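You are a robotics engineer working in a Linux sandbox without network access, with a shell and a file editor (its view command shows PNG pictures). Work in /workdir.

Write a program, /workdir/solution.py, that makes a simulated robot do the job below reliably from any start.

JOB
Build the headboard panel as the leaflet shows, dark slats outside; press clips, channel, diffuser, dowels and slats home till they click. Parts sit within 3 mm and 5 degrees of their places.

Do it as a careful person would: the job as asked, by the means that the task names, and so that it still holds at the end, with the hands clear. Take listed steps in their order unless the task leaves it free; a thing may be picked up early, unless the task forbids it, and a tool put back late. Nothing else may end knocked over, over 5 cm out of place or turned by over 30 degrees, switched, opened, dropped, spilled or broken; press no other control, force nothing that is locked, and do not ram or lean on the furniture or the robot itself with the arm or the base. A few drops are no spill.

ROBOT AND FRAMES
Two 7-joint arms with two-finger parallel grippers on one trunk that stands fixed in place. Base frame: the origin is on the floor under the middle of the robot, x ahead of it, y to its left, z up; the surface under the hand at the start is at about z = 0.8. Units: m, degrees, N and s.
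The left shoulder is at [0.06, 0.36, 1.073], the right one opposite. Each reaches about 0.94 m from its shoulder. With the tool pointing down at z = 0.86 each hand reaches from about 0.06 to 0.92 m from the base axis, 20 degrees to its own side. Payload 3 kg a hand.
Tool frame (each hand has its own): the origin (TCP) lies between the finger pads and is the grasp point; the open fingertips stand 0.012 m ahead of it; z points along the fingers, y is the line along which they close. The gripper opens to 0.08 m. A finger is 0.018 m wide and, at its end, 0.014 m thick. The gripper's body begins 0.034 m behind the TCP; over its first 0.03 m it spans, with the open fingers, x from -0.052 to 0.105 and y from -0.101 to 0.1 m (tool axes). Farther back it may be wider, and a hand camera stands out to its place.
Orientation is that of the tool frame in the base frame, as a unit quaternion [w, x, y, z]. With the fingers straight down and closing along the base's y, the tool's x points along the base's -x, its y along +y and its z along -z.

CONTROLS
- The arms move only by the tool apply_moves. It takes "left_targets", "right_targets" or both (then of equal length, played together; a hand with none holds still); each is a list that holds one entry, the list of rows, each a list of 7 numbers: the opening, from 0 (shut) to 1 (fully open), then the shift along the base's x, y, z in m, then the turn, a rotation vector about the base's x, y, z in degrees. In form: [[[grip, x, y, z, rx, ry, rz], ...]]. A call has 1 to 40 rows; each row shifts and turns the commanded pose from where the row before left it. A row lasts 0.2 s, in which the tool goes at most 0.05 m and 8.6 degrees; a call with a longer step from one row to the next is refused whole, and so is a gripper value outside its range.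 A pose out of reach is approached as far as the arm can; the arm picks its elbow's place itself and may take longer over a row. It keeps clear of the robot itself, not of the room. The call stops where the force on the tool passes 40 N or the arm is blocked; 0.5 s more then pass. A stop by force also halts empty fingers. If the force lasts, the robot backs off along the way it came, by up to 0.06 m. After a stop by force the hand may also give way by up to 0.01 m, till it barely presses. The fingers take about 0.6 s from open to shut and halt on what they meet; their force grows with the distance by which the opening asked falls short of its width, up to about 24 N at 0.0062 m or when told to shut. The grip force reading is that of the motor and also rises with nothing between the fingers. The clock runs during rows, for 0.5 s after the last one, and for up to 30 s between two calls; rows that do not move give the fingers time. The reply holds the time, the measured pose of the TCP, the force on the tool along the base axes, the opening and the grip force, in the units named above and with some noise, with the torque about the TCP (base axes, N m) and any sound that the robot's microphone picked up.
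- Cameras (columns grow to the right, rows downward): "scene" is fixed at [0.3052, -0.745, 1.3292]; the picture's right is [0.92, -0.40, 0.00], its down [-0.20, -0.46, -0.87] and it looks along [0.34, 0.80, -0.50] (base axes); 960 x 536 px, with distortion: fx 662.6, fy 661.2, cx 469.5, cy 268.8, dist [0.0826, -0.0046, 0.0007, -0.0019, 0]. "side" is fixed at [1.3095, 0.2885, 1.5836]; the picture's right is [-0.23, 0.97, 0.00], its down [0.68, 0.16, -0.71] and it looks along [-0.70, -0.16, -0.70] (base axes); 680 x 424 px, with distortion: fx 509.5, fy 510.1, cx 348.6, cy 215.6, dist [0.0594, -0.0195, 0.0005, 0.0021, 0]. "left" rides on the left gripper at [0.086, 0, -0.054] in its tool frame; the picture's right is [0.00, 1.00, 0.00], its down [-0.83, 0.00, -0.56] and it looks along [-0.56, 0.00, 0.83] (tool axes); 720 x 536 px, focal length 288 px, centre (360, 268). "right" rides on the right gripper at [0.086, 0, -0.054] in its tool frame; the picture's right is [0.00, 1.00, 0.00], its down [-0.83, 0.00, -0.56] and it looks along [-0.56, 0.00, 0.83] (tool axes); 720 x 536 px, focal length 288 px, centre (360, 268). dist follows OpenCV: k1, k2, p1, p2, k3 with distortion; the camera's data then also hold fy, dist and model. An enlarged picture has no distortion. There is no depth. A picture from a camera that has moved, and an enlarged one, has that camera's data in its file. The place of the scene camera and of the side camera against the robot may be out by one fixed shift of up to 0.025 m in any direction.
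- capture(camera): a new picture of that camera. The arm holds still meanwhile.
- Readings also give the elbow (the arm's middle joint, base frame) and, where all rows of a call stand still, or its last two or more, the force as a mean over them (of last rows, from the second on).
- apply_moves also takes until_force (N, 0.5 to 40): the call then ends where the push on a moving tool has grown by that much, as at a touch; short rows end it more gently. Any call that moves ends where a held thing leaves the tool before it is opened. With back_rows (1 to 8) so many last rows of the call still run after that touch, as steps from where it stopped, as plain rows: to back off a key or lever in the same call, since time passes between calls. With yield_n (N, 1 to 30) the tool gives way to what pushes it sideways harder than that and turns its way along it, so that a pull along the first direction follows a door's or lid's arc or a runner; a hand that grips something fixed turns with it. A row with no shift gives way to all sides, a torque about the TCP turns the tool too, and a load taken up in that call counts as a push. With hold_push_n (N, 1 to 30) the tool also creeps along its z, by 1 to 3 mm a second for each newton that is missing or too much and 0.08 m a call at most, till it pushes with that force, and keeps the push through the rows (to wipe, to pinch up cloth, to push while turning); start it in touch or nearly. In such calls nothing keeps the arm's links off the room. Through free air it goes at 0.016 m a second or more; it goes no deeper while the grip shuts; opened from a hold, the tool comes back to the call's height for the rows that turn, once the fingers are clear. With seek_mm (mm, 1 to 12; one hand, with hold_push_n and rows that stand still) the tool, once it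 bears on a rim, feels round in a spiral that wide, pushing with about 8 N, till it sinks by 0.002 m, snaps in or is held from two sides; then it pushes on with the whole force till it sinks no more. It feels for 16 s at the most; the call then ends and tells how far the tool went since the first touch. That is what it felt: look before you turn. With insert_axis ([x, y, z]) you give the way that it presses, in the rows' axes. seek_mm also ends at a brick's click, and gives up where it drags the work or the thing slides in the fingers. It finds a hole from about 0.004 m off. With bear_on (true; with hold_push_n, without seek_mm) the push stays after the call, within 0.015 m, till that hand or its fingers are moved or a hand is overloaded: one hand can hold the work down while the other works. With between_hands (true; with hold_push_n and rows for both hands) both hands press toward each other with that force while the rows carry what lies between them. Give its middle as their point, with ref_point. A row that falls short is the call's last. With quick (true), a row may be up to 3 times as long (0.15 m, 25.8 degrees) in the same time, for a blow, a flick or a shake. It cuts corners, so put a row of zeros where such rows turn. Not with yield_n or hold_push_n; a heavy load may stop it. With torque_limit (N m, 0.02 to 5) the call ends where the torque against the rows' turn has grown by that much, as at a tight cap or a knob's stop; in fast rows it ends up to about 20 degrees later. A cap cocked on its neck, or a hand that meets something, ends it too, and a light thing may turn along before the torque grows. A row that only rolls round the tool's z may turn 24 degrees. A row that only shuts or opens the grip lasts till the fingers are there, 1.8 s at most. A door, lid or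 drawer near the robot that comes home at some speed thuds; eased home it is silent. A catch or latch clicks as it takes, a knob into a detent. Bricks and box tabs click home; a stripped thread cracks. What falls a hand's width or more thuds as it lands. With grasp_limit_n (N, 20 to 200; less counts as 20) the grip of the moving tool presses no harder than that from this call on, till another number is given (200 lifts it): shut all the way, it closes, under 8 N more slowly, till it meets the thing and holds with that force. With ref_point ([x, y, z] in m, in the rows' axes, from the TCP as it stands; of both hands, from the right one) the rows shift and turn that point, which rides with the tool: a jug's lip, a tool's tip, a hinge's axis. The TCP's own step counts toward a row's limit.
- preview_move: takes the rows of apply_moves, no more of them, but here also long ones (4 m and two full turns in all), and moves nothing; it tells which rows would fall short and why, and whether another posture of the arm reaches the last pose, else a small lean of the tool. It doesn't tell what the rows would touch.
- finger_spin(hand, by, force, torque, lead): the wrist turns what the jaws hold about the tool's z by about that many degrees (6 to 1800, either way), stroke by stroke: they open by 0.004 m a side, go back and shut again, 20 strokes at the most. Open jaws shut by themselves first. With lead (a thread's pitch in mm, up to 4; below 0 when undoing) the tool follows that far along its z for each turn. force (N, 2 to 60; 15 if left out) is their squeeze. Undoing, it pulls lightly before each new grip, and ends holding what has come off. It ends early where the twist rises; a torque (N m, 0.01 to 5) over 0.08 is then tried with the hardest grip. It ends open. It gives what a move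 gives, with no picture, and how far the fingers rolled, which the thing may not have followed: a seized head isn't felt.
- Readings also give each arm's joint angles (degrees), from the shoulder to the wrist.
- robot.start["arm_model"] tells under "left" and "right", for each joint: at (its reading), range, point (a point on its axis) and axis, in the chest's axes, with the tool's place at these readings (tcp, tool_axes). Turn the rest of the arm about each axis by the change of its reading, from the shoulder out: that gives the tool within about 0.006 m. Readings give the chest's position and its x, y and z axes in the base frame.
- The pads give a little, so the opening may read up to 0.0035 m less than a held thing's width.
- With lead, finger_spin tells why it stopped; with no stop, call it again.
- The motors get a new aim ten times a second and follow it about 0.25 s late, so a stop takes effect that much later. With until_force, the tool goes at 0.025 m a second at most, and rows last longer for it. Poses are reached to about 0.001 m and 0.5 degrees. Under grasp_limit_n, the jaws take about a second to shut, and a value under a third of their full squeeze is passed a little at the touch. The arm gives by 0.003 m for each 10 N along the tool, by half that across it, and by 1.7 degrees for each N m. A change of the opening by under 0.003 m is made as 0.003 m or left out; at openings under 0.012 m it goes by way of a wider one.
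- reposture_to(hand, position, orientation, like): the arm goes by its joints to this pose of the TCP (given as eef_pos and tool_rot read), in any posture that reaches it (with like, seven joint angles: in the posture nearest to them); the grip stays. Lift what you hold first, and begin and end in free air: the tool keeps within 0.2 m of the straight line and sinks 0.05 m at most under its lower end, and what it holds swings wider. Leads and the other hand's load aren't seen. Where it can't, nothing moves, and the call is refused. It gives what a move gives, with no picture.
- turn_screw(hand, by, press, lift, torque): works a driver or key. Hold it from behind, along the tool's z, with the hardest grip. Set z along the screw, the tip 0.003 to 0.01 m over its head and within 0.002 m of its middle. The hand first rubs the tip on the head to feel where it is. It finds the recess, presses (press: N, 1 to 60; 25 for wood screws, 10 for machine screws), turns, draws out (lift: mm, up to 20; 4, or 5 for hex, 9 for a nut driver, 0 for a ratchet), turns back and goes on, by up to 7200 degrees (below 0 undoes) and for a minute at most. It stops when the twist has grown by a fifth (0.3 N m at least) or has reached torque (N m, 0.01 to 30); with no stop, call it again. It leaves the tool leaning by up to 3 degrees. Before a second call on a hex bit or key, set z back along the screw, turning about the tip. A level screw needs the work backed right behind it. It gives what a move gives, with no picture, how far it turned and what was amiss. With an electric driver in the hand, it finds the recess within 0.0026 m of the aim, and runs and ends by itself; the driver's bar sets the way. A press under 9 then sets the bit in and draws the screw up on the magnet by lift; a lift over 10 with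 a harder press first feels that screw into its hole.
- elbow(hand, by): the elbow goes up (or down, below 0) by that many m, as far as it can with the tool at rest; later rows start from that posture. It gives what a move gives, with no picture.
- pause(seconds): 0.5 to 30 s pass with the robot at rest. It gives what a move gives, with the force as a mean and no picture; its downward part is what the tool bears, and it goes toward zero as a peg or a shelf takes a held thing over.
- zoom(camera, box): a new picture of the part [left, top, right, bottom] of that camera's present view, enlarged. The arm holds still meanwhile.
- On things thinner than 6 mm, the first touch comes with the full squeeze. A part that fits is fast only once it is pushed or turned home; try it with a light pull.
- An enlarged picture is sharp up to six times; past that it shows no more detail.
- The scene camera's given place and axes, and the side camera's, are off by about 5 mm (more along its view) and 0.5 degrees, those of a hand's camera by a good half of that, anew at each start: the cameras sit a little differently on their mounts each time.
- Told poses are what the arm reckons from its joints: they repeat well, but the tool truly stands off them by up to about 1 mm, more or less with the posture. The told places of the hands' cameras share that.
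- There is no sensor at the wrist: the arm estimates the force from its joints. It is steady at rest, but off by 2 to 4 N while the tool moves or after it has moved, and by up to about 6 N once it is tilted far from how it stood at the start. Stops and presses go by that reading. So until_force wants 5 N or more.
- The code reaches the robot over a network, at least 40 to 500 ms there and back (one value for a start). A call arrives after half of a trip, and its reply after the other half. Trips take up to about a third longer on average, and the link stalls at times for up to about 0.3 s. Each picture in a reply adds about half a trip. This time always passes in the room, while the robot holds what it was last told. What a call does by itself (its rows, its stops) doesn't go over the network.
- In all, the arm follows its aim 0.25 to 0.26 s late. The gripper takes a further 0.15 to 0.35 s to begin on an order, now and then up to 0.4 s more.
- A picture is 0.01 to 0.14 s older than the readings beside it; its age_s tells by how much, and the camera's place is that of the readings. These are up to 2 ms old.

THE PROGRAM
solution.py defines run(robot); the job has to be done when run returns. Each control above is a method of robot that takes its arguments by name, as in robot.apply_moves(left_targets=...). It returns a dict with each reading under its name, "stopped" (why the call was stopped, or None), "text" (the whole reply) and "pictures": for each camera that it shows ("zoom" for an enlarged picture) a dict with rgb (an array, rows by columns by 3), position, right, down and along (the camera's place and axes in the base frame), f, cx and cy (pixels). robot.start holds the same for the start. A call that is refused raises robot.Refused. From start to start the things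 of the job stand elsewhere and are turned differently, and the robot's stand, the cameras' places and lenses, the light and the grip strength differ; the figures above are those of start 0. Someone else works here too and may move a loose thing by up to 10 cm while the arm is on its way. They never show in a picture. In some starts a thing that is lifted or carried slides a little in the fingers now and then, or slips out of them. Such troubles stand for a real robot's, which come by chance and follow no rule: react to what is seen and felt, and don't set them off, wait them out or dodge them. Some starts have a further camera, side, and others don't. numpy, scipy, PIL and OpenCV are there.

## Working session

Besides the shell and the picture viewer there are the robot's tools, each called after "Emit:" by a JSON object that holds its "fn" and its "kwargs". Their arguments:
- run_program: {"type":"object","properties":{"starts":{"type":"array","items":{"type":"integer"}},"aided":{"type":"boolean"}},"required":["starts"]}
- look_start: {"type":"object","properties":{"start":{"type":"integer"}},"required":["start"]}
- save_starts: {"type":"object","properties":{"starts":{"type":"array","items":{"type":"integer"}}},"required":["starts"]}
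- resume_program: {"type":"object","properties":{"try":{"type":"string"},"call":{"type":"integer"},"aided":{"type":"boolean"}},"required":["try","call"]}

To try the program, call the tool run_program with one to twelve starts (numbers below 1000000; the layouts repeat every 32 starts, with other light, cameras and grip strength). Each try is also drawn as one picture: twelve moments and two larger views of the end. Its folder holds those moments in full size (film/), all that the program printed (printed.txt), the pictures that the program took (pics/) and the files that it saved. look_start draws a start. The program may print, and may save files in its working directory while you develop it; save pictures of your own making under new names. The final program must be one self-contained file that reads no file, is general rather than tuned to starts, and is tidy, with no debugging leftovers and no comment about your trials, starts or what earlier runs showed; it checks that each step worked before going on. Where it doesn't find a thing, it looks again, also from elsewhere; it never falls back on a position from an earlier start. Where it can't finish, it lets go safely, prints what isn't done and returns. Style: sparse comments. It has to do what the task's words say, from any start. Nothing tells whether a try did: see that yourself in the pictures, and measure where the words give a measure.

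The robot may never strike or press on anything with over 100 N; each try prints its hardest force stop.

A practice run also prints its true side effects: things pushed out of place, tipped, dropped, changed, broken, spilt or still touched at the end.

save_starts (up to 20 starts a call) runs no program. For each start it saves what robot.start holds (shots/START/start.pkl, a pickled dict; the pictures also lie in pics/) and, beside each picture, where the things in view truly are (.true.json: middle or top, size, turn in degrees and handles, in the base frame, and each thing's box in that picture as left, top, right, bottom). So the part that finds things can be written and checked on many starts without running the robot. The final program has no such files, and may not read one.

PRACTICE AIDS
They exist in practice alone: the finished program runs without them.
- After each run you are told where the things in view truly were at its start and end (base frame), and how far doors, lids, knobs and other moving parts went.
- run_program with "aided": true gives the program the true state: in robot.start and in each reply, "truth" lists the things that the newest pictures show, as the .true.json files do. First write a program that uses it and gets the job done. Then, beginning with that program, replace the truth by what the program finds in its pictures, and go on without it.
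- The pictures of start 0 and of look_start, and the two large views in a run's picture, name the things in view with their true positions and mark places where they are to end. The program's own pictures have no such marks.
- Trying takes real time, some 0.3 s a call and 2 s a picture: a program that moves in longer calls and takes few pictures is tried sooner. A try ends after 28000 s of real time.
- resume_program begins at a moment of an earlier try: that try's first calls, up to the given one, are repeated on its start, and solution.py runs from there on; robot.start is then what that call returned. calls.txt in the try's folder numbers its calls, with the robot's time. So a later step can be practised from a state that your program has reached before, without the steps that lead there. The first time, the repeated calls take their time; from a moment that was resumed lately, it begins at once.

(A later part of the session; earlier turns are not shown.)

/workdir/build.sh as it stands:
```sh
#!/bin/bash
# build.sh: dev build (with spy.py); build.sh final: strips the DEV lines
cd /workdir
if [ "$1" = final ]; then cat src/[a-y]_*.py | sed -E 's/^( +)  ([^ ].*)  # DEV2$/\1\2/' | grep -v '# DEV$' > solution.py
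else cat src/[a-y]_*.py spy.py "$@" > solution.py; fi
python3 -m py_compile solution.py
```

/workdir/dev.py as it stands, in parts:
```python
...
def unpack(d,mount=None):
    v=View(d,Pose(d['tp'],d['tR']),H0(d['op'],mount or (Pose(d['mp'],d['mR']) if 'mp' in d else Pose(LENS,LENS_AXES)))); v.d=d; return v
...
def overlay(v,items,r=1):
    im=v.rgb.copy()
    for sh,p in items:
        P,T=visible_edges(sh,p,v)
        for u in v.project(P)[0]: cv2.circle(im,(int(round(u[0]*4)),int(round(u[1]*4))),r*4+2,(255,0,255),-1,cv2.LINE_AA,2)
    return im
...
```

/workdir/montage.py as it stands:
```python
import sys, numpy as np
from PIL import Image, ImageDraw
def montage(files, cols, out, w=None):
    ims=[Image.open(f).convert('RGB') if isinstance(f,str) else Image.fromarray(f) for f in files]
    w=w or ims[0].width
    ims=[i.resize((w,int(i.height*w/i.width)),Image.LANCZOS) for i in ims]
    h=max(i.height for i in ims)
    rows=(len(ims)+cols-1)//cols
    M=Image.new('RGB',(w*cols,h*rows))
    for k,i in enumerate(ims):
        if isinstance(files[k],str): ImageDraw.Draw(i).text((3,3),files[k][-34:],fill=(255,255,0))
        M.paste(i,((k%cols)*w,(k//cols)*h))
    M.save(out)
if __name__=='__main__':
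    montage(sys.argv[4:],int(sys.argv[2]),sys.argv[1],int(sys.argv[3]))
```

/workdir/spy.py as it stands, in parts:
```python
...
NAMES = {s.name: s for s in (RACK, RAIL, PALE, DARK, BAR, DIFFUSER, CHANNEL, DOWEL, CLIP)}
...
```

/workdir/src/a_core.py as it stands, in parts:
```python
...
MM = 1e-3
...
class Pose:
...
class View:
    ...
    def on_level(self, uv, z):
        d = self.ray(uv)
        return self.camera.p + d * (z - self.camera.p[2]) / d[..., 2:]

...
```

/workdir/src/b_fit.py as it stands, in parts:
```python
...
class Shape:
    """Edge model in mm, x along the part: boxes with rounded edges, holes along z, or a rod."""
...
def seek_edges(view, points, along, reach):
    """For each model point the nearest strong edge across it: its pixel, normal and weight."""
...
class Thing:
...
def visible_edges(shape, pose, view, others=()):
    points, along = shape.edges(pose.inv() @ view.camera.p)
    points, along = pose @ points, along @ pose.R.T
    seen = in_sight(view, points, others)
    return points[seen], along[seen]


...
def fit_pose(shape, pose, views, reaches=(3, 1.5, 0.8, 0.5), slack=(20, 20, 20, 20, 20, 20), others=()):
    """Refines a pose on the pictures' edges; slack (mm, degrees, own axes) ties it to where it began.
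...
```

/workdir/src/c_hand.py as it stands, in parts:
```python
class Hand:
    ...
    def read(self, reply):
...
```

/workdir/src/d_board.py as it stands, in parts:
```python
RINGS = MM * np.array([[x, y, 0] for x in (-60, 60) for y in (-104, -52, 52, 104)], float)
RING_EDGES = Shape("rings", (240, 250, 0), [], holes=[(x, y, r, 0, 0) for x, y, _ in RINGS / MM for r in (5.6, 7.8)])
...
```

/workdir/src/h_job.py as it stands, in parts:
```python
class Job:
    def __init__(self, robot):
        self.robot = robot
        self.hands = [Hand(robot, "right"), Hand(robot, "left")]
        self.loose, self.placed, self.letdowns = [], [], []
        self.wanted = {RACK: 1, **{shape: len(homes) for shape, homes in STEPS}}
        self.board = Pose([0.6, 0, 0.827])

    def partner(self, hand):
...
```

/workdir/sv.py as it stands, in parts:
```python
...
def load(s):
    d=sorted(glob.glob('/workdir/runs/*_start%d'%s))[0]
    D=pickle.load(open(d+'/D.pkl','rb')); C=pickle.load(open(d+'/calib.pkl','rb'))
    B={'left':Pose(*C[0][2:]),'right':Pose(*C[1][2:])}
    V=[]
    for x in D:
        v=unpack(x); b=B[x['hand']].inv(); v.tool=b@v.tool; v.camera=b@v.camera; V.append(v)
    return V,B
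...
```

```bash
cd /workdir && cat spy.py dev.py sv.py lg.sh
```

```text
import pickle, os, time, traceback, glob
np.set_printoptions(suppress=True, precision=1, linewidth=200)
LOG = None
CALLS = [0]
META = []
def log(*a):
    global LOG
    if LOG is None: LOG = open('log.txt', 'w', buffering=1)
    print('%4d' % CALLS[0], *a, file=LOG)
def show(p): return '%s yaw %.1f rv %s' % (np.round(p.p * 1e3, 1), p.yaw, np.round(rotvec(rz(-p.yaw) @ p.R)[:2], 1))
def seen(h, v):
    with open('views.pkl', 'ab') as f:
        pickle.dump(dict(call=CALLS[0], hand=h.name, f=v.f, cx=v.centre[0] + .5, cy=v.centre[1] + .5, tp=v.tool.p, tR=v.tool.R, op=v.opening, mp=h.mount.p, mR=h.mount.R, neutral=h.neutral,
                         board=None if h.board is None else (h.board.p, h.board.R), load=None if h.load is None else (h.load.shape.name, h.load.pose.p, h.load.pose.R)), f)
class Spy:
    def __init__(s, robot):
        s.r = robot; s.Refused = robot.Refused; s.start = robot.start; s.f = open('trace.txt', 'w', buffering=1)
        if 'arm_model' not in s.start: s.start['arm_model'] = pickle.load(open('/workdir/shots/2/start.pkl', 'rb'))['arm_model']
    def __getattr__(s, n):
        def call(**k):
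            try: r = getattr(s.r, n)(**k)
            except s.Refused as e:
                print(CALLS[0], n, 'REFUSED', e, file=s.f); raise
            CALLS[0] += 1
            if n not in ('capture', 'zoom'):
                h = k.get('hand') or ('left' if 'left_targets' in k else 'right')
                who = '/'.join(f.name for f in traceback.extract_stack()[-5:-1])
                extra = [l for l in r['text'].split('\n') if not l.startswith(('left', 'right', 'chest', 'clock', 'stops so'))]
                print(CALLS[0], 't%.0f cpu%.0f' % (r['clock'], time.process_time()), who, h[0], np.array(r[h + '_eef_pos']) * 1e3, 'F', np.array(r[h + '_wrist_force']), 'w%.1f' % (r[h + '_gripper_width'] * 1e3),
                      np.round(r[h + '_joint angles']).astype(int).tolist(), {a: b for a, b in k.items() if a in ('until_force', 'hold_push_n', 'seek_mm')} or '', extra or '', file=s.f)
            return r
        return call
NAMES = {s.name: s for s in (RACK, RAIL, PALE, DARK, BAR, DIFFUSER, CHANNEL, DOWEL, CLIP)}
def _t(ts): return [(t.shape.name, t.pose.p, t.pose.R, t.worth) for t in ts]
_advance = Job.advance
def advance(job, shape, homes):
    pickle.dump(dict(call=CALLS[0], loose=_t(job.loose), placed=_t(job.placed), wanted={s.name: n for s, n in job.wanted.items()}, board=(job.board.p, job.board.R),
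                     hands=[(h.mount.p, h.mount.R, h.board.p, h.board.R, h.neutral, h.grip, h.aim.p, h.aim.R) for h in job.hands]), open('state_%04d.pkl' % CALLS[0], 'wb'))
    log('--- advance', shape.name, len(homes), 'cpu %.0f' % time.process_time())
    return _advance(job, shape, homes)
Job.advance = advance
def load_state(job, f):
    S = pickle.load(open(f, 'rb')); T = lambda l: [Thing(NAMES[n], Pose(p, R), w) for n, p, R, w in l]
    job.loose, job.placed, job.wanted, job.board = T(S['loose']), T(S['placed']), {NAMES[n]: c for n, c in S['wanted'].items()}, Pose(*S['board'])
    for h, c in zip(job.hands, S['hands']):
        h.mount, h.board, h.neutral, h.grip, h.aim = Pose(*c[:2]), Pose(*c[2:4]), c[4], c[5], Pose(*c[6:])
    return S
def restore(job):
    if job.robot.start['clock'] < .5: return False
    CALLS[0] = load_state(job, open('/workdir/resume.txt').read().strip())['call']
    return True
import pickle,glob,json,sys
import numpy as np
src=''.join(open(f).read() for f in sorted(glob.glob('/workdir/src/[a-y]_*.py')))
src+=open('/workdir/spy.py').read()
exec(compile(src,'/workdir/solution.py','exec'),globals())
log=print
from montage import montage
np.set_printoptions(precision=2,suppress=True,linewidth=170)
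class H0:
    def __init__(s,w,m,n=0): s.width=w; s.mount=m; s.neutral=n
def unpack(d,mount=None):
    v=View(d,Pose(d['tp'],d['tR']),H0(d['op'],mount or (Pose(d['mp'],d['mR']) if 'mp' in d else Pose(LENS,LENS_AXES)))); v.d=d; return v
def truth(s):
    T={}
    for f in glob.glob(f'/workdir/shots/{s}/pics/*.true.json'):
        for t in json.load(open(f))['things']: T[(t['name'],tuple(t['centre']))]=t
    return list(T.values())
def overlay(v,items,r=1):
    im=v.rgb.copy()
    for sh,p in items:
        P,T=visible_edges(sh,p,v)
        for u in v.project(P)[0]: cv2.circle(im,(int(round(u[0]*4)),int(round(u[1]*4))),r*4+2,(255,0,255),-1,cv2.LINE_AA,2)
    return im
def told_view(png,mount,w=.08):
    from PIL import Image
    j=json.load(open(png[:-3]+'json')); j['rgb']=np.array(Image.open(png).convert('RGB'))
    R=Rotation.from_matrix(np.array([j['right'],j['down'],j['along']]).T@LENS_AXES.T).as_matrix()
    return View(j,Pose(j['position']-R@LENS,R),H0(w,mount))
def show(p): return '%s yaw %.1f rv %s'%(np.round(p.p*1e3,1),p.yaw,np.round(rotvec(rz(-p.yaw)@p.R)[:2],1))
from dev import *
def load(s):
    d=sorted(glob.glob('/workdir/runs/*_start%d'%s))[0]
    D=pickle.load(open(d+'/D.pkl','rb')); C=pickle.load(open(d+'/calib.pkl','rb'))
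    B={'left':Pose(*C[0][2:]),'right':Pose(*C[1][2:])}
    V=[]
    for x in D:
        v=unpack(x); b=B[x['hand']].inv(); v.tool=b@v.tool; v.camera=b@v.camera; V.append(v)
    return V,B
def tr(s,B):
    out=[]
    b=Pose((B['left'].p+B['right'].p)/2)
    for t in truth(s%32):
        out.append((t['name'],vec(*t['centre'])-b.p,t['yaw'],t['size']))
    return out
r=${1:-$(ls -d runs/* | tail -1)}; grep -v "^at\|^shut\|^rest\|^up.*\[\]$\|^carried.*\[\]$" $r/log.txt | sed 's/guess.*//; s/stopped in row/stop/; s/(\(right\|left\) hand): the force on the tool changed by as much as was asked; the/UF/; s/ \[\]$//' | cut -c1-200
```

View /workdir/start0/pics/000_side.png

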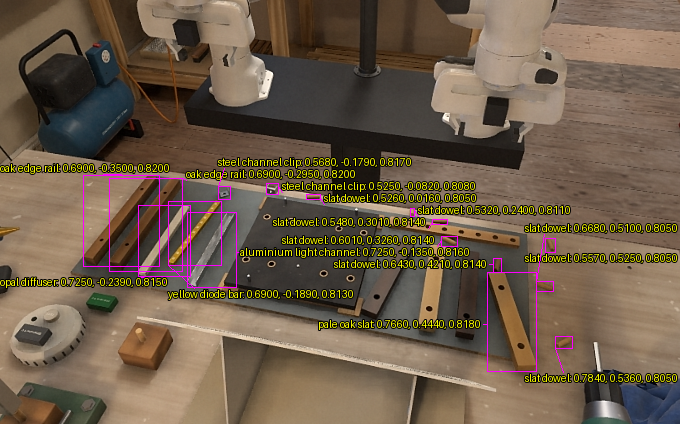

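```bash
cd /workdir && python3 - <<'E'
s=open('src/h_job.py').read()
s=s.replace("        self.board = Pose([0.6, 0, 0.827])\n","        self.board, self.clicked = Pose([0.6, 0, 0.827]), False\n")
open('src/h_job.py','w').write(s)
E
./build.sh
```

```text
(no output)
```

Emit:
{"fn": "run_program", "kwargs": {"starts": [2,7]}}

```text
start 2: the program ran to its end; ended at 1155 s after 574 calls; force stops 0; side effects: none; picture: runs/016_start2/film.png
truly, at the start (base frame, m): oak edge rail middle [0.54, -0.345, 0.82], turned 0.0 degrees; oak edge rail middle [0.488, -0.398, 0.82], turned 8.0 degrees; yellow diode bar middle [0.575, -0.237, 0.813], turned -90.0 degrees; steel channel clip middle [0.382, -0.331, 0.814], turned 133.0 degrees; steel channel clip middle [0.425, -0.26, 0.817], turned -90.0 degrees; aluminium light channel middle [0.575, -0.185, 0.816], turned -90.0 degrees; opal diffuser middle [0.575, -0.289, 0.815], turned -90.0 degrees; slat dowel middle [0.479, 0.292, 0.814], turned 46.0 degrees; slat dowel middle [0.517, 0.336, 0.814], turned -91.0 degrees; slat dowel middle [0.459, 0.345, 0.814], turned -94.0 degrees; slat dowel middle [0.393, 0.327, 0.814], turned -85.0 degrees; slat dowel middle [0.378, 0.364, 0.805], turned -168.0 degrees; slat dowel middle [0.425, 0.229, 0.824], turned -90.0 degrees; slat dowel middle [0.455, 0.165, 0.814], turned -17.0 degrees; slat dowel middle [0.368, 0.116, 0.805], turned 1.0 degrees; pale oak slat middle [0.667, 0.396, 0.818], turned 81.0 degrees
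truly, at the end (base frame, m): oak edge rail middle [0.648, 0.0, 0.838], turned 90.0 degrees; oak edge rail middle [0.432, 0.0, 0.838], turned 90.0 degrees; yellow diode bar middle [0.575, -0.237, 0.813], turned -90.0 degrees; steel channel clip middle [0.382, -0.331, 0.814], turned 134.0 degrees; steel channel clip middle [0.599, 0.03, 0.835], turned -90.0 degrees; aluminium light channel middle [0.575, -0.185, 0.816], turned -90.0 degrees; opal diffuser middle [0.575, -0.289, 0.815], turned -90.0 degrees; slat dowel middle [0.479, 0.292, 0.814], turned 46.0 degrees; slat dowel middle [0.517, 0.336, 0.814], turned -91.0 degrees; slat dowel middle [0.459, 0.345, 0.814], turned -94.0 degrees; slat dowel middle [0.393, 0.327, 0.814], turned -85.0 degrees; slat dowel middle [0.378, 0.364, 0.805], turned -168.0 degrees; slat dowel middle [0.425, 0.229, 0.824], turned -90.0 degrees; slat dowel middle [0.455, 0.165, 0.814], turned -17.0 degrees; slat dowel middle [0.368, 0.116, 0.805], turned 1.0 degrees; pale oak slat middle [0.667, 0.396, 0.818], turned 81.0 degrees
Stopped, because the clip is not seen well in the hand. Not fitted: 2 x clip, 1 x channel, 1 x diode bar, 1 x diffuser, 8 x dowel, 2 x pale slat, 2 x dark slat.

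start 7: the program ran to its end; ended at 1197 s after 587 calls; force stops 0; side effects: none; picture: runs/016_start7/film.png
truly, at the start (base frame, m): oak edge rail middle [0.527, -0.387, 0.82], turned -3.0 degrees; oak edge rail middle [0.49, -0.45, 0.82], turned 0.0 degrees; yellow diode bar middle [0.525, -0.287, 0.813], turned -90.0 degrees; steel channel clip middle [0.402, -0.253, 0.817], turned -64.0 degrees; steel channel clip middle [0.353, -0.315, 0.817], turned 62.0 degrees; aluminium light channel middle [0.622, -0.229, 0.816], turned 87.0 degrees; opal diffuser middle [0.525, -0.339, 0.815], turned -90.0 degrees; slat dowel middle [0.44, 0.426, 0.805], turned 157.0 degrees; slat dowel middle [0.521, 0.372, 0.814], turned -74.0 degrees; slat dowel middle [0.609, 0.373, 0.814], turned 52.0 degrees; slat dowel middle [0.349, 0.434, 0.805], turned 170.0 degrees; slat dowel middle [0.335, -0.071, 0.812], turned -156.0 degrees; slat dowel middle [0.419, 0.101, 0.814], turned -11.0 degrees; slat dowel middle [0.404, 0.18, 0.814], turned 43.0 degrees; slat dowel middle [0.409, 0.234, 0.814], turned 17.0 degrees; pale oak slat middle [0.525, 0.335, 0.818], turned -90.0 degrees
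truly, at the end (base frame, m): oak edge rail middle [0.382, -0.05, 0.838], turned 90.0 degrees; oak edge rail middle [0.598, -0.05, 0.838], turned 90.0 degrees; yellow diode bar middle [0.525, -0.287, 0.813], turned -90.0 degrees; steel channel clip middle [0.55, -0.08, 0.835], turned -90.0 degrees; steel channel clip middle [0.52, -0.094, 0.835], turned 90.0 degrees; aluminium light channel middle [0.622, -0.229, 0.816], turned 87.0 degrees; opal diffuser middle [0.525, -0.339, 0.815], turned -90.0 degrees; slat dowel middle [0.44, 0.426, 0.805], turned 157.0 degrees; slat dowel middle [0.521, 0.372, 0.814], turned -74.0 degrees; slat dowel middle [0.609, 0.373, 0.814], turned 54.0 degrees; slat dowel middle [0.349, 0.434, 0.805], turned 170.0 degrees; slat dowel middle [0.335, -0.071, 0.811], turned -156.0 degrees; slat dowel middle [0.419, 0.101, 0.814], turned -11.0 degrees; slat dowel middle [0.404, 0.18, 0.814], turned 43.0 degrees; slat dowel middle [0.409, 0.234, 0.814], turned 17.0 degrees; pale oak slat middle [0.525, 0.335, 0.818], turned -90.0 degrees
Stopped, because the clip is not seen well in the hand. Not fitted: 2 x clip, 1 x channel, 1 x diode bar, 1 x diffuser, 8 x dowel, 2 x pale slat, 2 x dark slat.
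```

```bash
cd /workdir; cut -c1-220 runs/016_start2/log.txt | head -90
```

```text
  23 calib right [540.2   0.7 827.4] yaw -0.0 rv [0. 0.] 0.06
  45 calib left [539.5   0.3 827. ] yaw 0.0 rv [0. 0.] 0.07
  74 survey [('rack', -115, 280, -13, 0.94), ('rail', -51, -398, -8, 0.91), ('rail', 1, -345, -8, 0.88), ('pale slat', 35, 255, -9, 0.94), ('pale slat', 127, 396, -9, 0.87), ('dark slat', 35, 190, -9, 0.93), ('dark slat'
  74 --- advance rail 2 cpu 40
  78 inspect right rail [   0.5 -345.    -6.5] yaw 0.0 rv [0.3 0.4] moved 1.0 worth 0.94
  78 plan right rail direct score 12.0 margin 3.5 opening 30.5 [   0.6 -344.3    1.9] yaw 0.0 rv [0.3 0.4]
  83 picked right rail width 21.6 of 22.0 off [-0.4 -0.2 -0.4]
  87 held right rail [-0.4 -0.   8. ] -> [-0.4 -0.1 11.1] turn [ 0.1 -0.5  0.1] worth 0.63
  87 board right [-0.  -0.4  0.2] yaw -0.05 q 0.42
  90 held right rail [-0.4 -0.1 11.1] -> [-0.3  0.  11.4] turn [ 0.1  0.2 -0.1] worth 0.66
  90 board right [-0.2  0.1 -0.1] yaw 0.00 q 0.41
  92 held right rail [-0.3  0.  11.4] -> [-0.3 -0.  11.7] turn [0.  0.3 0. ] worth 0.62
  92 board right [-0.1  0.1  0.1] yaw -0.02 q 0.41
 100    hover [-0.1 -1.1 19. ] F [-0.8  0.5 -1.9] w 21.4 snaps 0 
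 101    touch [ 0.1 -1.2 -0.5] F [-0.3  0.9  0.9] w 21.4 snaps 0 stopped in row 11 (right hand): the force on the tool change
 102    push 8 [ 0.1 -1.  -0.6] F [1.1 0.3 5.3] w 21.4 snaps 0 
 107 board right [-0.3 -0.  -0.1] yaw -0.08 q 0.43
 107 placed rail gaps [-0.6 -0.5  0.2 -0.4 -0.5  0.1] worth 0.87 clicked False
 107 --- advance rail 1 cpu 42
 112 inspect right rail [ -51.3 -398.1   -6.8] yaw 8.0 rv [-0.2  0.2] moved 0.3 worth 0.94
 112 plan right rail direct score 12.0 margin 5.0 opening 32.0 [ -51.3 -398.     1.6] yaw 8.0 rv [-0.2  0.2]
 116 picked right rail width 21.6 of 22.0 off [-0.1  0.3 -0.3]
 120 held right rail [-0.1 -0.   8.1] -> [ 0.1 -0.1  8.1] turn [ 0. -0.  0.] worth 0.53
 120 board right [-0.4 -0.  -0.2] yaw -0.12 q 0.43
 122 held right rail [ 0.1 -0.1  8.1] -> [ 0.1 -0.   8.4] turn [ 0.   0.2 -0. ] worth 0.60
 122 board right [ 0.   0.  -0.2] yaw -0.12 q 0.43
 124 held right rail [ 0.1 -0.   8.4] -> [ 0. -0.  8.] turn [ 0.  -0.2 -0. ] worth 0.61
 124 board right [ 0.  -0.2 -0.2] yaw -0.05 q 0.43
 132    hover [-0.1 -1.  18.9] F [-0.1 -0.4 -1.5] w 21.6 snaps 0 
 133    touch [-0.4 -0.3 -0. ] F [ 1.3 -0.9  0.3] w 21.6 snaps 0 stopped in row 11 (right hand): the force on the tool change
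 134    push 8 [-0.3 -0.3 -0. ] F [ 0.3 -0.8  6.9] w 21.6 snaps 0 
 139 board right [-0.4 -0.3  0.2] yaw -0.03 q 0.44
 139 placed rail gaps [ 0.5 -0.3  1.4 -0.6 -0.3  0.1] worth 0.83 clicked False
 139 --- advance clip 2 cpu 43
 144 inspect right clip [-114.  -259.9  -10.4] yaw 0.0 rv [ 0.1 -0.6] moved 1.0 worth 0.93
 144 plan right clip direct score 12.0 margin 5.0 opening 32.6 [-114.1 -259.9   -2. ] yaw 0.0 rv [-0.  -0.6]
 147 picked right clip width 22.1 of 22.6 off [-0.3 -0.   0.5]
 152 held right clip [-0.3 -0.   8.9] -> [-0.1  0.   8.6] turn [ 0.1 -0.6  0.1] worth 0.08
 152 TROUBLE the clip is not seen well in the hand
 155 set down right clip [ 75.7 -29.7   8.3] yaw 179.9 rv [0. 0.] tilt 0
 190 survey [('rack', -115, 280, -13, 0.94), ('pale slat', 35, 255, -9, 0.92), ('pale slat', 127, 396, -9, 0.86), ('dark slat', 35, 190, -8, 0.92), ('dark slat', -84, 480, -18, 0.88), ('diode bar', 35, -236, -14, 0.89), 
 190 --- advance clip 2 cpu 82
 194 inspect right clip [ 75.6 -29.8   7.9] yaw 0.2 rv [-179.6   -0. ] moved 0.8 worth 0.81
 194 plan right clip move score -17.9 margin 3.6 opening 32.6 [ 73.4 -29.8  16. ] yaw 0.1 rv [  0.4 -15. ]
 198 picked right clip width 22.3 of 22.6 off [-0.3  0.2  0.6]
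 200 set down right clip [ 75.7 -29.7  11.6] yaw 179.9 rv [0. 0.] tilt 33
 205 --- advance clip 2 cpu 84
 210 inspect right clip [ 65.8 -29.    7.8] yaw -180.0 rv [-0.3  0.6] moved 10.6 worth 0.86
 210 plan right clip direct score 10.7 margin 4.3 opening 32.7 [ 65.7 -29.   18.7] yaw 0.0 rv [ 0.  -0.6]
 215 picked right clip width 22.1 of 22.6 off [ 0.3  0.1 -0. ]
 220 held right clip [ 0.4 -0.  10.9] -> [ 0.2  0.  10.8] turn [-0.1 -0.7  0.1] worth 0.00
 220 TROUBLE the clip is not seen well in the hand
 223 set down right clip [ 60.7 -29.7   8.3] yaw 179.9 rv [0. 0.] tilt 0
 258 survey [('rack', -115, 280, -13, 0.94), ('pale slat', 35, 255, -8, 0.93), ('pale slat', 127, 396, -9, 0.86), ('dark slat', 35, 190, -9, 0.91), ('dark slat', -84, 480, -18, 0.89), ('diode bar', 36, -237, -14, 0.89), 
 258 --- advance clip 2 cpu 127
 262 inspect left clip [ 59.9 -29.8   8. ] yaw -0.0 rv [ 0.2 -0.5] moved 1.3 worth 0.92
 262 plan left clip direct score 10.7 margin 5.0 opening 32.7 [ 59.8 -29.8  18.9] yaw -0.0 rv [-0.  -0.5]
 265 picked left clip width 22.1 of 22.6 off [ 0.1 -0.4  0.3]
 270 held left clip [ 0.1  0.  11.2] -> [-0.4  0.  11.4] turn [-0.2 -0.7 -0.1] worth 0.00
 270 TROUBLE the clip is not seen well in the hand
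 273 set down left clip [60.  30.   7.9] yaw 180.0 rv [0. 0.] tilt 1
 308 survey [('rack', -115, 280, -14, 0.94), ('pale slat', 35, 255, -9, 0.93), ('pale slat', 127, 396, -9, 0.86), ('dark slat', 35, 190, -9, 0.92), ('dark slat', -84, 480, -18, 0.89), ('diode bar', 36, -236, -14, 0.89), 
 308 --- advance clip 2 cpu 170
 312 inspect left clip [59.6 30.1  7.8] yaw -0.1 rv [ 0.2 -0.3] moved 0.9 worth 0.92
 312 plan left clip direct score 10.7 margin 4.8 opening 32.6 [59.5 30.1 18.7] yaw -0.1 rv [-0.  -0.3]
 315 picked left clip width 22.1 of 22.6 off [-0.  -0.   1.2]
 320 held left clip [ 0.   0.  12.1] -> [-0.4  0.  12.3] turn [-0.2 -1.   0. ] worth 0.00
 320 TROUBLE the clip is not seen well in the hand
 323 set down left clip [60.  30.   7.9] yaw 180.0 rv [0. 0.] tilt 1
 359 survey [('rack', -115, 281, -13, 0.94), ('pale slat', 35, 255, -9, 0.93), ('pale slat', 127, 396, -9, 0.86), ('dark slat', 35, 190, -8, 0.92), ('dark slat', -84, 480, -18, 0.88), ('diode bar', 36, -236, -14, 0.91), 
 359 --- advance clip 2 cpu 202
 359 TROUBLE no clip is found that can be gripped
 392 survey [('rack', -115, 280, -13, 0.94), ('pale slat', 35, 255, -9, 0.92), ('pale slat', 127, 396, -9, 0.86), ('dark slat', 35, 191, -9, 0.92), ('dark slat', -84, 480, -18, 0.89), ('diode bar', 36, -236, -14, 0.9), (
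 392 --- advance clip 2 cpu 246
 396 inspect left clip [60.6 30.   7.7] yaw 0.0 rv [ 0.2 -0.4] moved 0.7 worth 0.92
 396 plan left clip direct score 10.7 margin 4.6 opening 32.7 [60.5 30.  18.6] yaw 0.0 rv [ 0.  -0.4]
 399 picked left clip width 22.1 of 22.6 off [ 0.3 -0.   1.1]
 404 held left clip [ 0.2 -0.  12. ] -> [-0.  -0.  11.9] turn [ 0.2 -0.8 -0.2] worth 0.00
 404 TROUBLE the clip is not seen well in the hand
 407 set down left clip [60.  30.   7.9] yaw 180.0 rv [0. 0.] tilt 1
 442 survey [('rack', -115, 280, -13, 0.94), ('pale slat', 35, 255, -9, 0.92), ('pale slat', 127, 396, -9, 0.86), ('dark slat', 35, 190, -9, 0.92), ('dark slat', -84, 480, -18, 0.89), ('diode bar', 36, -236, -14, 0.91), 
 442 --- advance clip 2 cpu 285
 446 inspect left clip [60.1 30.2  7.9] yaw 0.3 rv [ 0.1 -0.5] moved 0.6 worth 0.92
 446 plan left clip direct score 10.7 margin 4.9 opening 32.6 [60.  30.2 18.8] yaw 0.3 rv [-0.  -0.5]
 452 picked left clip width 22.1 of 22.6 off [-0.1 -0.3  1. ]
 457 held left clip [-0.1  0.  11.9] -> [-0.5  0.  11.9] turn [-0.1 -0.7 -0.1] worth 0.00
 457 TROUBLE the clip is not seen well in the hand
 460 set down left clip [60.  30.   7.9] yaw 180.0 rv [0. 0.] tilt 1
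 495 survey [('rack', -114, 280, -13, 0.94), ('pale slat', 35, 255, -9, 0.92), ('pale slat', 127, 396, -9, 0.86), ('dark slat', 35, 190, -8, 0.92), ('dark slat', -84, 480, -19, 0.89), ('diode bar', 36, -236, -14, 0.91), 
 495 --- advance clip 2 cpu 328
```

```bash
cd /workdir && ls runs/016_start2 | head -30; ls runs/016_start2/pics | head -8; du -sh runs/016_start2; cat > rv.py <<'E'
from dev import *
from PIL import Image
def rundir(r):
    return r if '/' in r else sorted(glob.glob('/workdir/runs/*'+r))[-1]
def metas(r):
    out=[]
    with open(rundir(r)+'/views.pkl','rb') as f:
        while True:
            try: out.append(pickle.load(f))
            except EOFError: return out
def getview(r,d,off=0):
    f=glob.glob(rundir(r)+'/pics/%03d_*.png'%(d['call']-off))
    d=dict(d); d['rgb']=np.array(Image.open(f[0]).convert('RGB'))
    v=unpack(d); v.neutral=d['neutral']; v.call=d['call']
    v.board=None if d['board'] is None else Pose(*d['board'])
    v.load=None if d['load'] is None else Thing(NAMES[d['load'][0]],Pose(*d['load'][1:]))
    return v
def views(r,a,b=None,off=0):
    return [getview(r,d,off) for d in metas(r) if a<=d['call']<=(b or a)]
def save(ims,cols=2,name='m.png',w=720):
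    ims=[cv2.resize(i,(w,int(w*i.shape[0]/i.shape[1])),interpolation=cv2.INTER_AREA) for i in ims]
    while len(ims)%cols: ims.append(ims[0]*0)
    Image.fromarray(np.vstack([np.hstack(ims[i:i+cols]) for i in range(0,len(ims),cols)])).save('/workdir/'+name)
E
python3 - <<'E'
from rv import *
print([d['call'] for d in metas('016_start2')][:80])
E
tail -3 runs/016_start2/calls.txt; head -5 runs/016_start2/calls.txt
```

```text
calls.txt
film
film.png
log.txt
pics
printed.txt
solution.py
state_0074.pkl
state_0107.pkl
state_0139.pkl
state_0190.pkl
state_0205.pkl
state_0258.pkl
state_0308.pkl
state_0359.pkl
state_0392.pkl
state_0442.pkl
state_0495.pkl
state_0548.pkl
trace.txt
views.pkl
000_left.json
000_left.png
000_right.json
000_right.png
000_scene.json
000_scene.png
000_side.json
000_side.png
93M	runs/016_start2
[4, 6, 8, 10, 12, 14, 16, 19, 22, 26, 28, 30, 32, 34, 36, 38, 41, 44, 49, 51, 53, 55, 57, 59, 63, 65, 67, 69, 71, 73, 76, 78, 87, 90, 92, 107, 110, 112, 120, 122, 124, 139, 142, 144, 151, 152, 165, 167, 169, 171, 173, 175, 179, 181, 183, 185, 187, 189, 192, 194, 208, 210, 219, 220, 233, 235, 237, 239, 241, 243, 247, 249, 251, 253, 255, 257, 260, 262, 269, 270]
572 1152.9 s apply_moves
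573 1154.0 s pause
574 1155.4 s apply_moves
1 3.2 s apply_moves
2 5.6 s apply_moves
3 8.8 s apply_moves
4 9.0 s capture
5 10.9 s apply_moves
```

```bash
cd /workdir && ls runs/016_start2/pics | sed -n 9,14p; python3 - <<'E'
from rv import *
r='016_start2'
ims=[]
for c in (87,107,151,152):
    v=views(r,c)[0]
    items=[(RING_EDGES,v.board)]
    if v.load: items.append((v.load.shape,v.tool@v.load.pose))
    ims.append(overlay(v,items,0))
save(ims)
E
```

```text
005_right.json
005_right.png
008_zoom.json
008_zoom.png
010_zoom.json
010_zoom.pngTraceback (most recent call last):
  File "<stdin>", line 5, in <module>
  File "/workdir/rv.py", line 19, in views
    return [getview(r,d,off) for d in metas(r) if a<=d['call']<=(b or a)]
            ~~~~~~~^^^^^^^^^
  File "/workdir/rv.py", line 13, in getview
    d=dict(d); d['rgb']=np.array(Image.open(f[0]).convert('RGB'))
                                            ~^^^
IndexError: list index out of range
```

View /workdir/m.png

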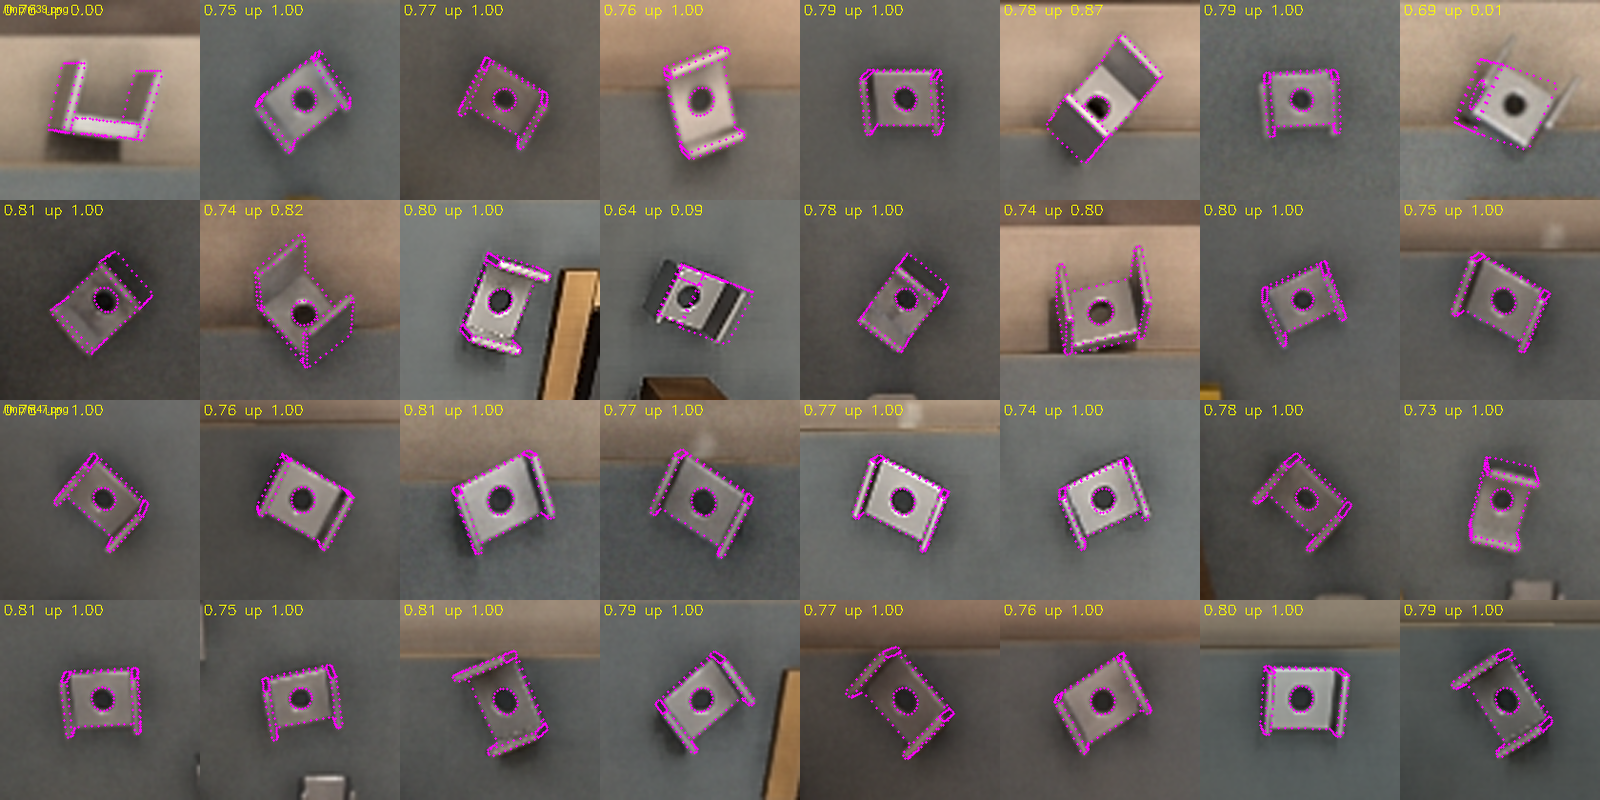

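```bash
cd /workdir && ls runs/016_start2/pics/*.png | wc -l; ls runs/016_start2/pics/*.png | xargs -n1 basename | tr '\n' ' ' | cut -c1-900; python3 - <<'E'
from rv import *
print(len(metas('016_start2')))
E
```

```text
176
000_left.png 000_right.png 000_scene.png 000_side.png 005_right.png 008_zoom.png 010_zoom.png 013_zoom.png 015_zoom.png 018_zoom.png 020_zoom.png 024_zoom.png 027_zoom.png 032_left.png 035_zoom.png 037_zoom.png 040_zoom.png 042_zoom.png 045_zoom.png 047_zoom.png 051_zoom.png 054_zoom.png 061_right.png 063_right.png 066_right.png 068_right.png 070_right.png 073_right.png 078_left.png 081_left.png 083_left.png 085_left.png 088_left.png 090_left.png 094_zoom.png 096_zoom.png 107_right.png 110_right.png 112_right.png 129_right.png 133_zoom.png 135_zoom.png 144_right.png 146_right.png 149_right.png 165_right.png 169_zoom.png 171_zoom.png 179_right.png 180_zoom.png 194_right.png 197_right.png 199_right.png 201_right.png 203_right.png 205_right.png 210_left.png 212_left.png 214_left.png 216_left.png 218_left.png 220_left.png 224_zoom.png 226_zoom.png 241_zoom.png 243_zoom.png 253_right.png 254_
172
```

```bash
cd /workdir && python3 - <<'E'
s=open('rv.py').read()
s=s.replace("""            except EOFError: return out""","""            except EOFError: break
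    fs=sorted((f for f in glob.glob(rundir(r)+'/pics/*.png') if not os.path.basename(f).startswith('000_')),key=lambda f:int(os.path.basename(f).split('_')[0]))
    for d,f in zip(out[::-1],fs[::-1]): d['file']=f
    return out""")
s=s.replace("""    f=glob.glob(rundir(r)+'/pics/%03d_*.png'%(d['call']-off))\n""","").replace("Image.open(f[0])","Image.open(d['file'])")
open('rv.py','w').write(s)
E
python3 - <<'E'
from rv import *
r='016_start2'
ims=[]
for c in (87,107,151,152):
    v=views(r,c)[0]
    items=[(RING_EDGES,v.board)]
    if v.load: items.append((v.load.shape,v.tool@v.load.pose))
    ims.append(overlay(v,items,0))
save(ims)
E
```

```text
(no output)
```

View /workdir/m.png

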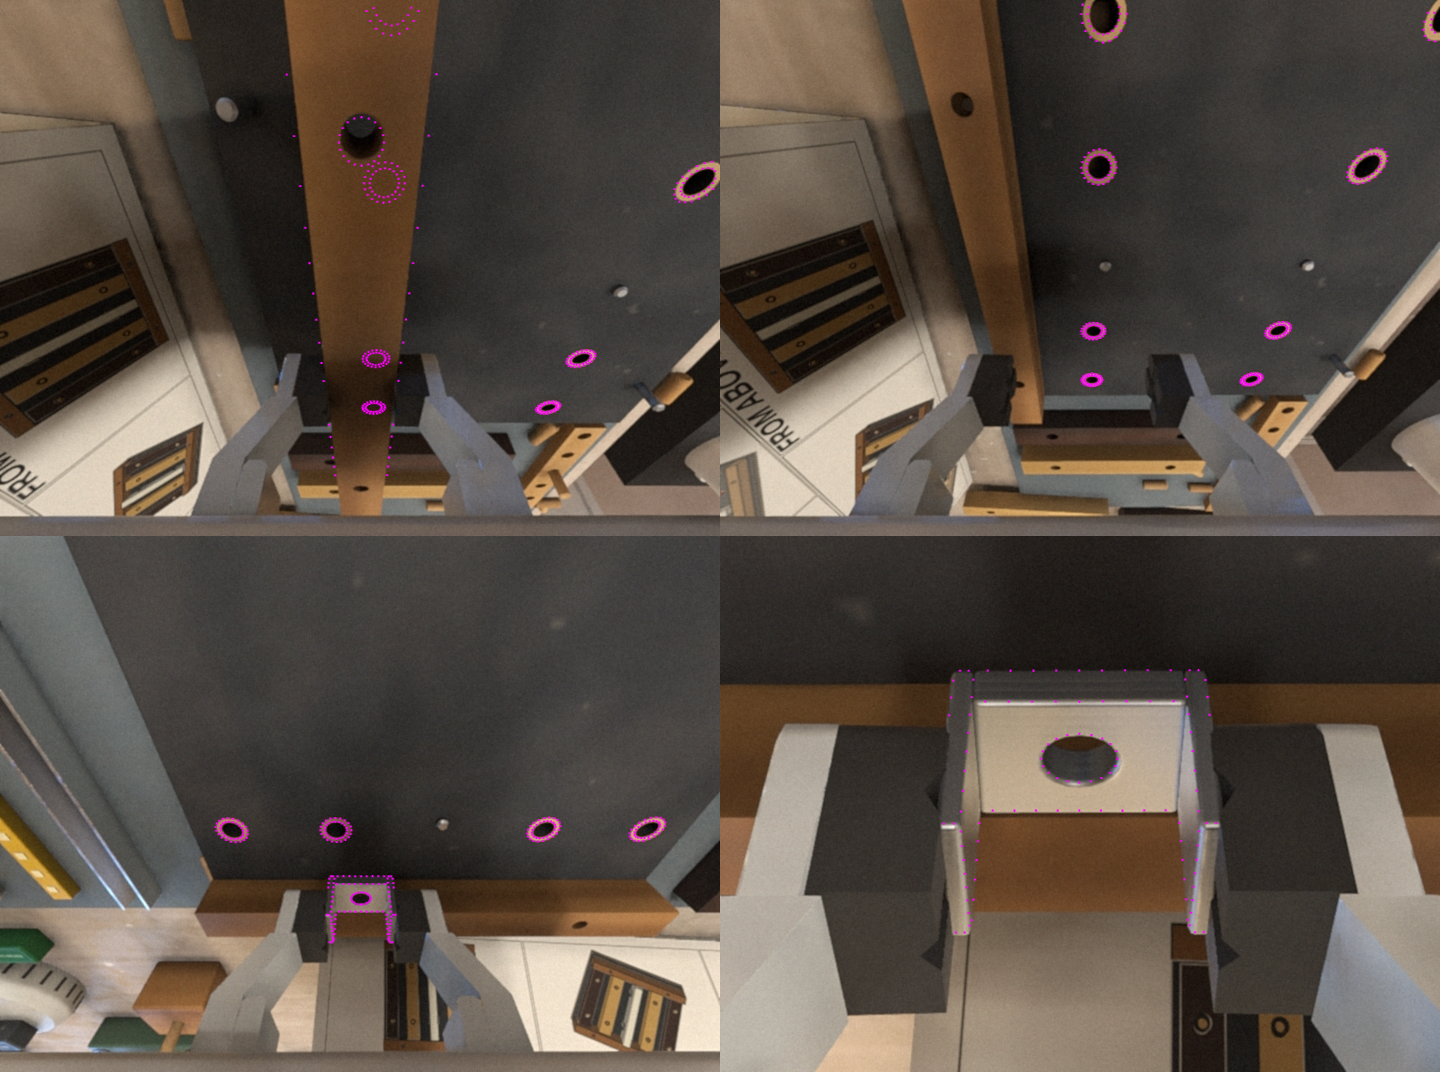

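```bash
cd /workdir && python3 - <<'E'
from rv import *
for r,cs in (('016_start2',(107,151,139)),('016_start7',None)):
  if cs is None: cs=[d['call'] for d in metas(r) if 100<d['call']<165 and d['f']<300]
  for c in cs:
    v=views(r,c)[0]
    out=[]
    for rad in (5.6,7.8):
        sh=Shape("rings", (240, 250, 0), [], holes=[(x, y, rad, 0, 0) for x, y, _ in RINGS / MM])
        P,T=visible_edges(sh,v.board,v)
        tgt,n,w=seek_edges(v,P,T,.9*MM)
        Q=v.on_level(tgt,v.board.p[2]); R=v.board@RINGS
        d=np.linalg.norm(Q[:,None]-R,axis=-1).min(1)/MM
        out.append((len(P),np.percentile(d,(10,50,90)),round(np.median(w),2)))
    print(r,c,out, fit_pose(RING_EDGES,v.board,[v],(.9,.6),(2, 2, 0.7, 0.1, 0.1, 0.5))[1])
E
```

```text
016_start2 107 [(138, array([3.81, 4.62, 6.66]), np.float64(1.0)), (138, array([7.5 , 7.88, 8.28]), np.float64(1.0))] 0.4309021056289544
016_start2 151 [(80, array([4.43, 4.69, 5.  ]), np.float64(1.0)), (80, array([7.55, 7.77, 8.05]), np.float64(1.0))] 0.48147056062255567
016_start2 139 [(132, array([3.86, 4.49, 6.52]), np.float64(1.0)), (136, array([7.44, 7.85, 8.25]), np.float64(1.0))] 0.44111350483696266
016_start7 113 [(129, array([4.21, 5.27, 6.74]), np.float64(0.64)), (124, array([7.17, 7.62, 8.42]), np.float64(0.66))] 0.3187560981296893
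016_start7 115 [(129, array([4.29, 5.34, 6.58]), np.float64(0.55)), (129, array([7.23, 7.74, 8.52]), np.float64(0.76))] 0.3092979721451896
016_start7 117 [(131, array([4.23, 5.33, 6.65]), np.float64(0.61)), (131, array([7.22, 7.75, 8.76]), np.float64(0.75))] 0.31718363776786135
016_start7 132 [(138, array([3.85, 4.6 , 5.84]), np.float64(1.0)), (140, array([7.5 , 7.77, 8.14]), np.float64(1.0))] 0.451401117584577
016_start7 144 [(80, array([4.31, 4.85, 6.82]), np.float64(1.0)), (80, array([7.29, 7.72, 8.13]), np.float64(1.0))] 0.47826988051312147
016_start7 158 [(160, array([3.22, 3.96, 4.44]), np.float64(1.0)), (160, array([7.71, 8.04, 8.58]), np.float64(1.0))] 0.34445544025524055
016_start7 160 [(146, array([4.01, 4.49, 5.09]), np.float64(1.0)), (136, array([7.46, 7.85, 8.23]), np.float64(1.0))] 0.43743247763619114
016_start7 162 [(103, array([4.01, 4.71, 7.13]), np.float64(1.0)), (95, array([7.15, 7.71, 8.54]), np.float64(1.0))] 0.40328423494092647
016_start7 164 [(160, array([3.86, 4.74, 7.4 ]), np.float64(1.0)), (160, array([7.08, 7.85, 9.42]), np.float64(1.0))] 0.2956962835110608
```

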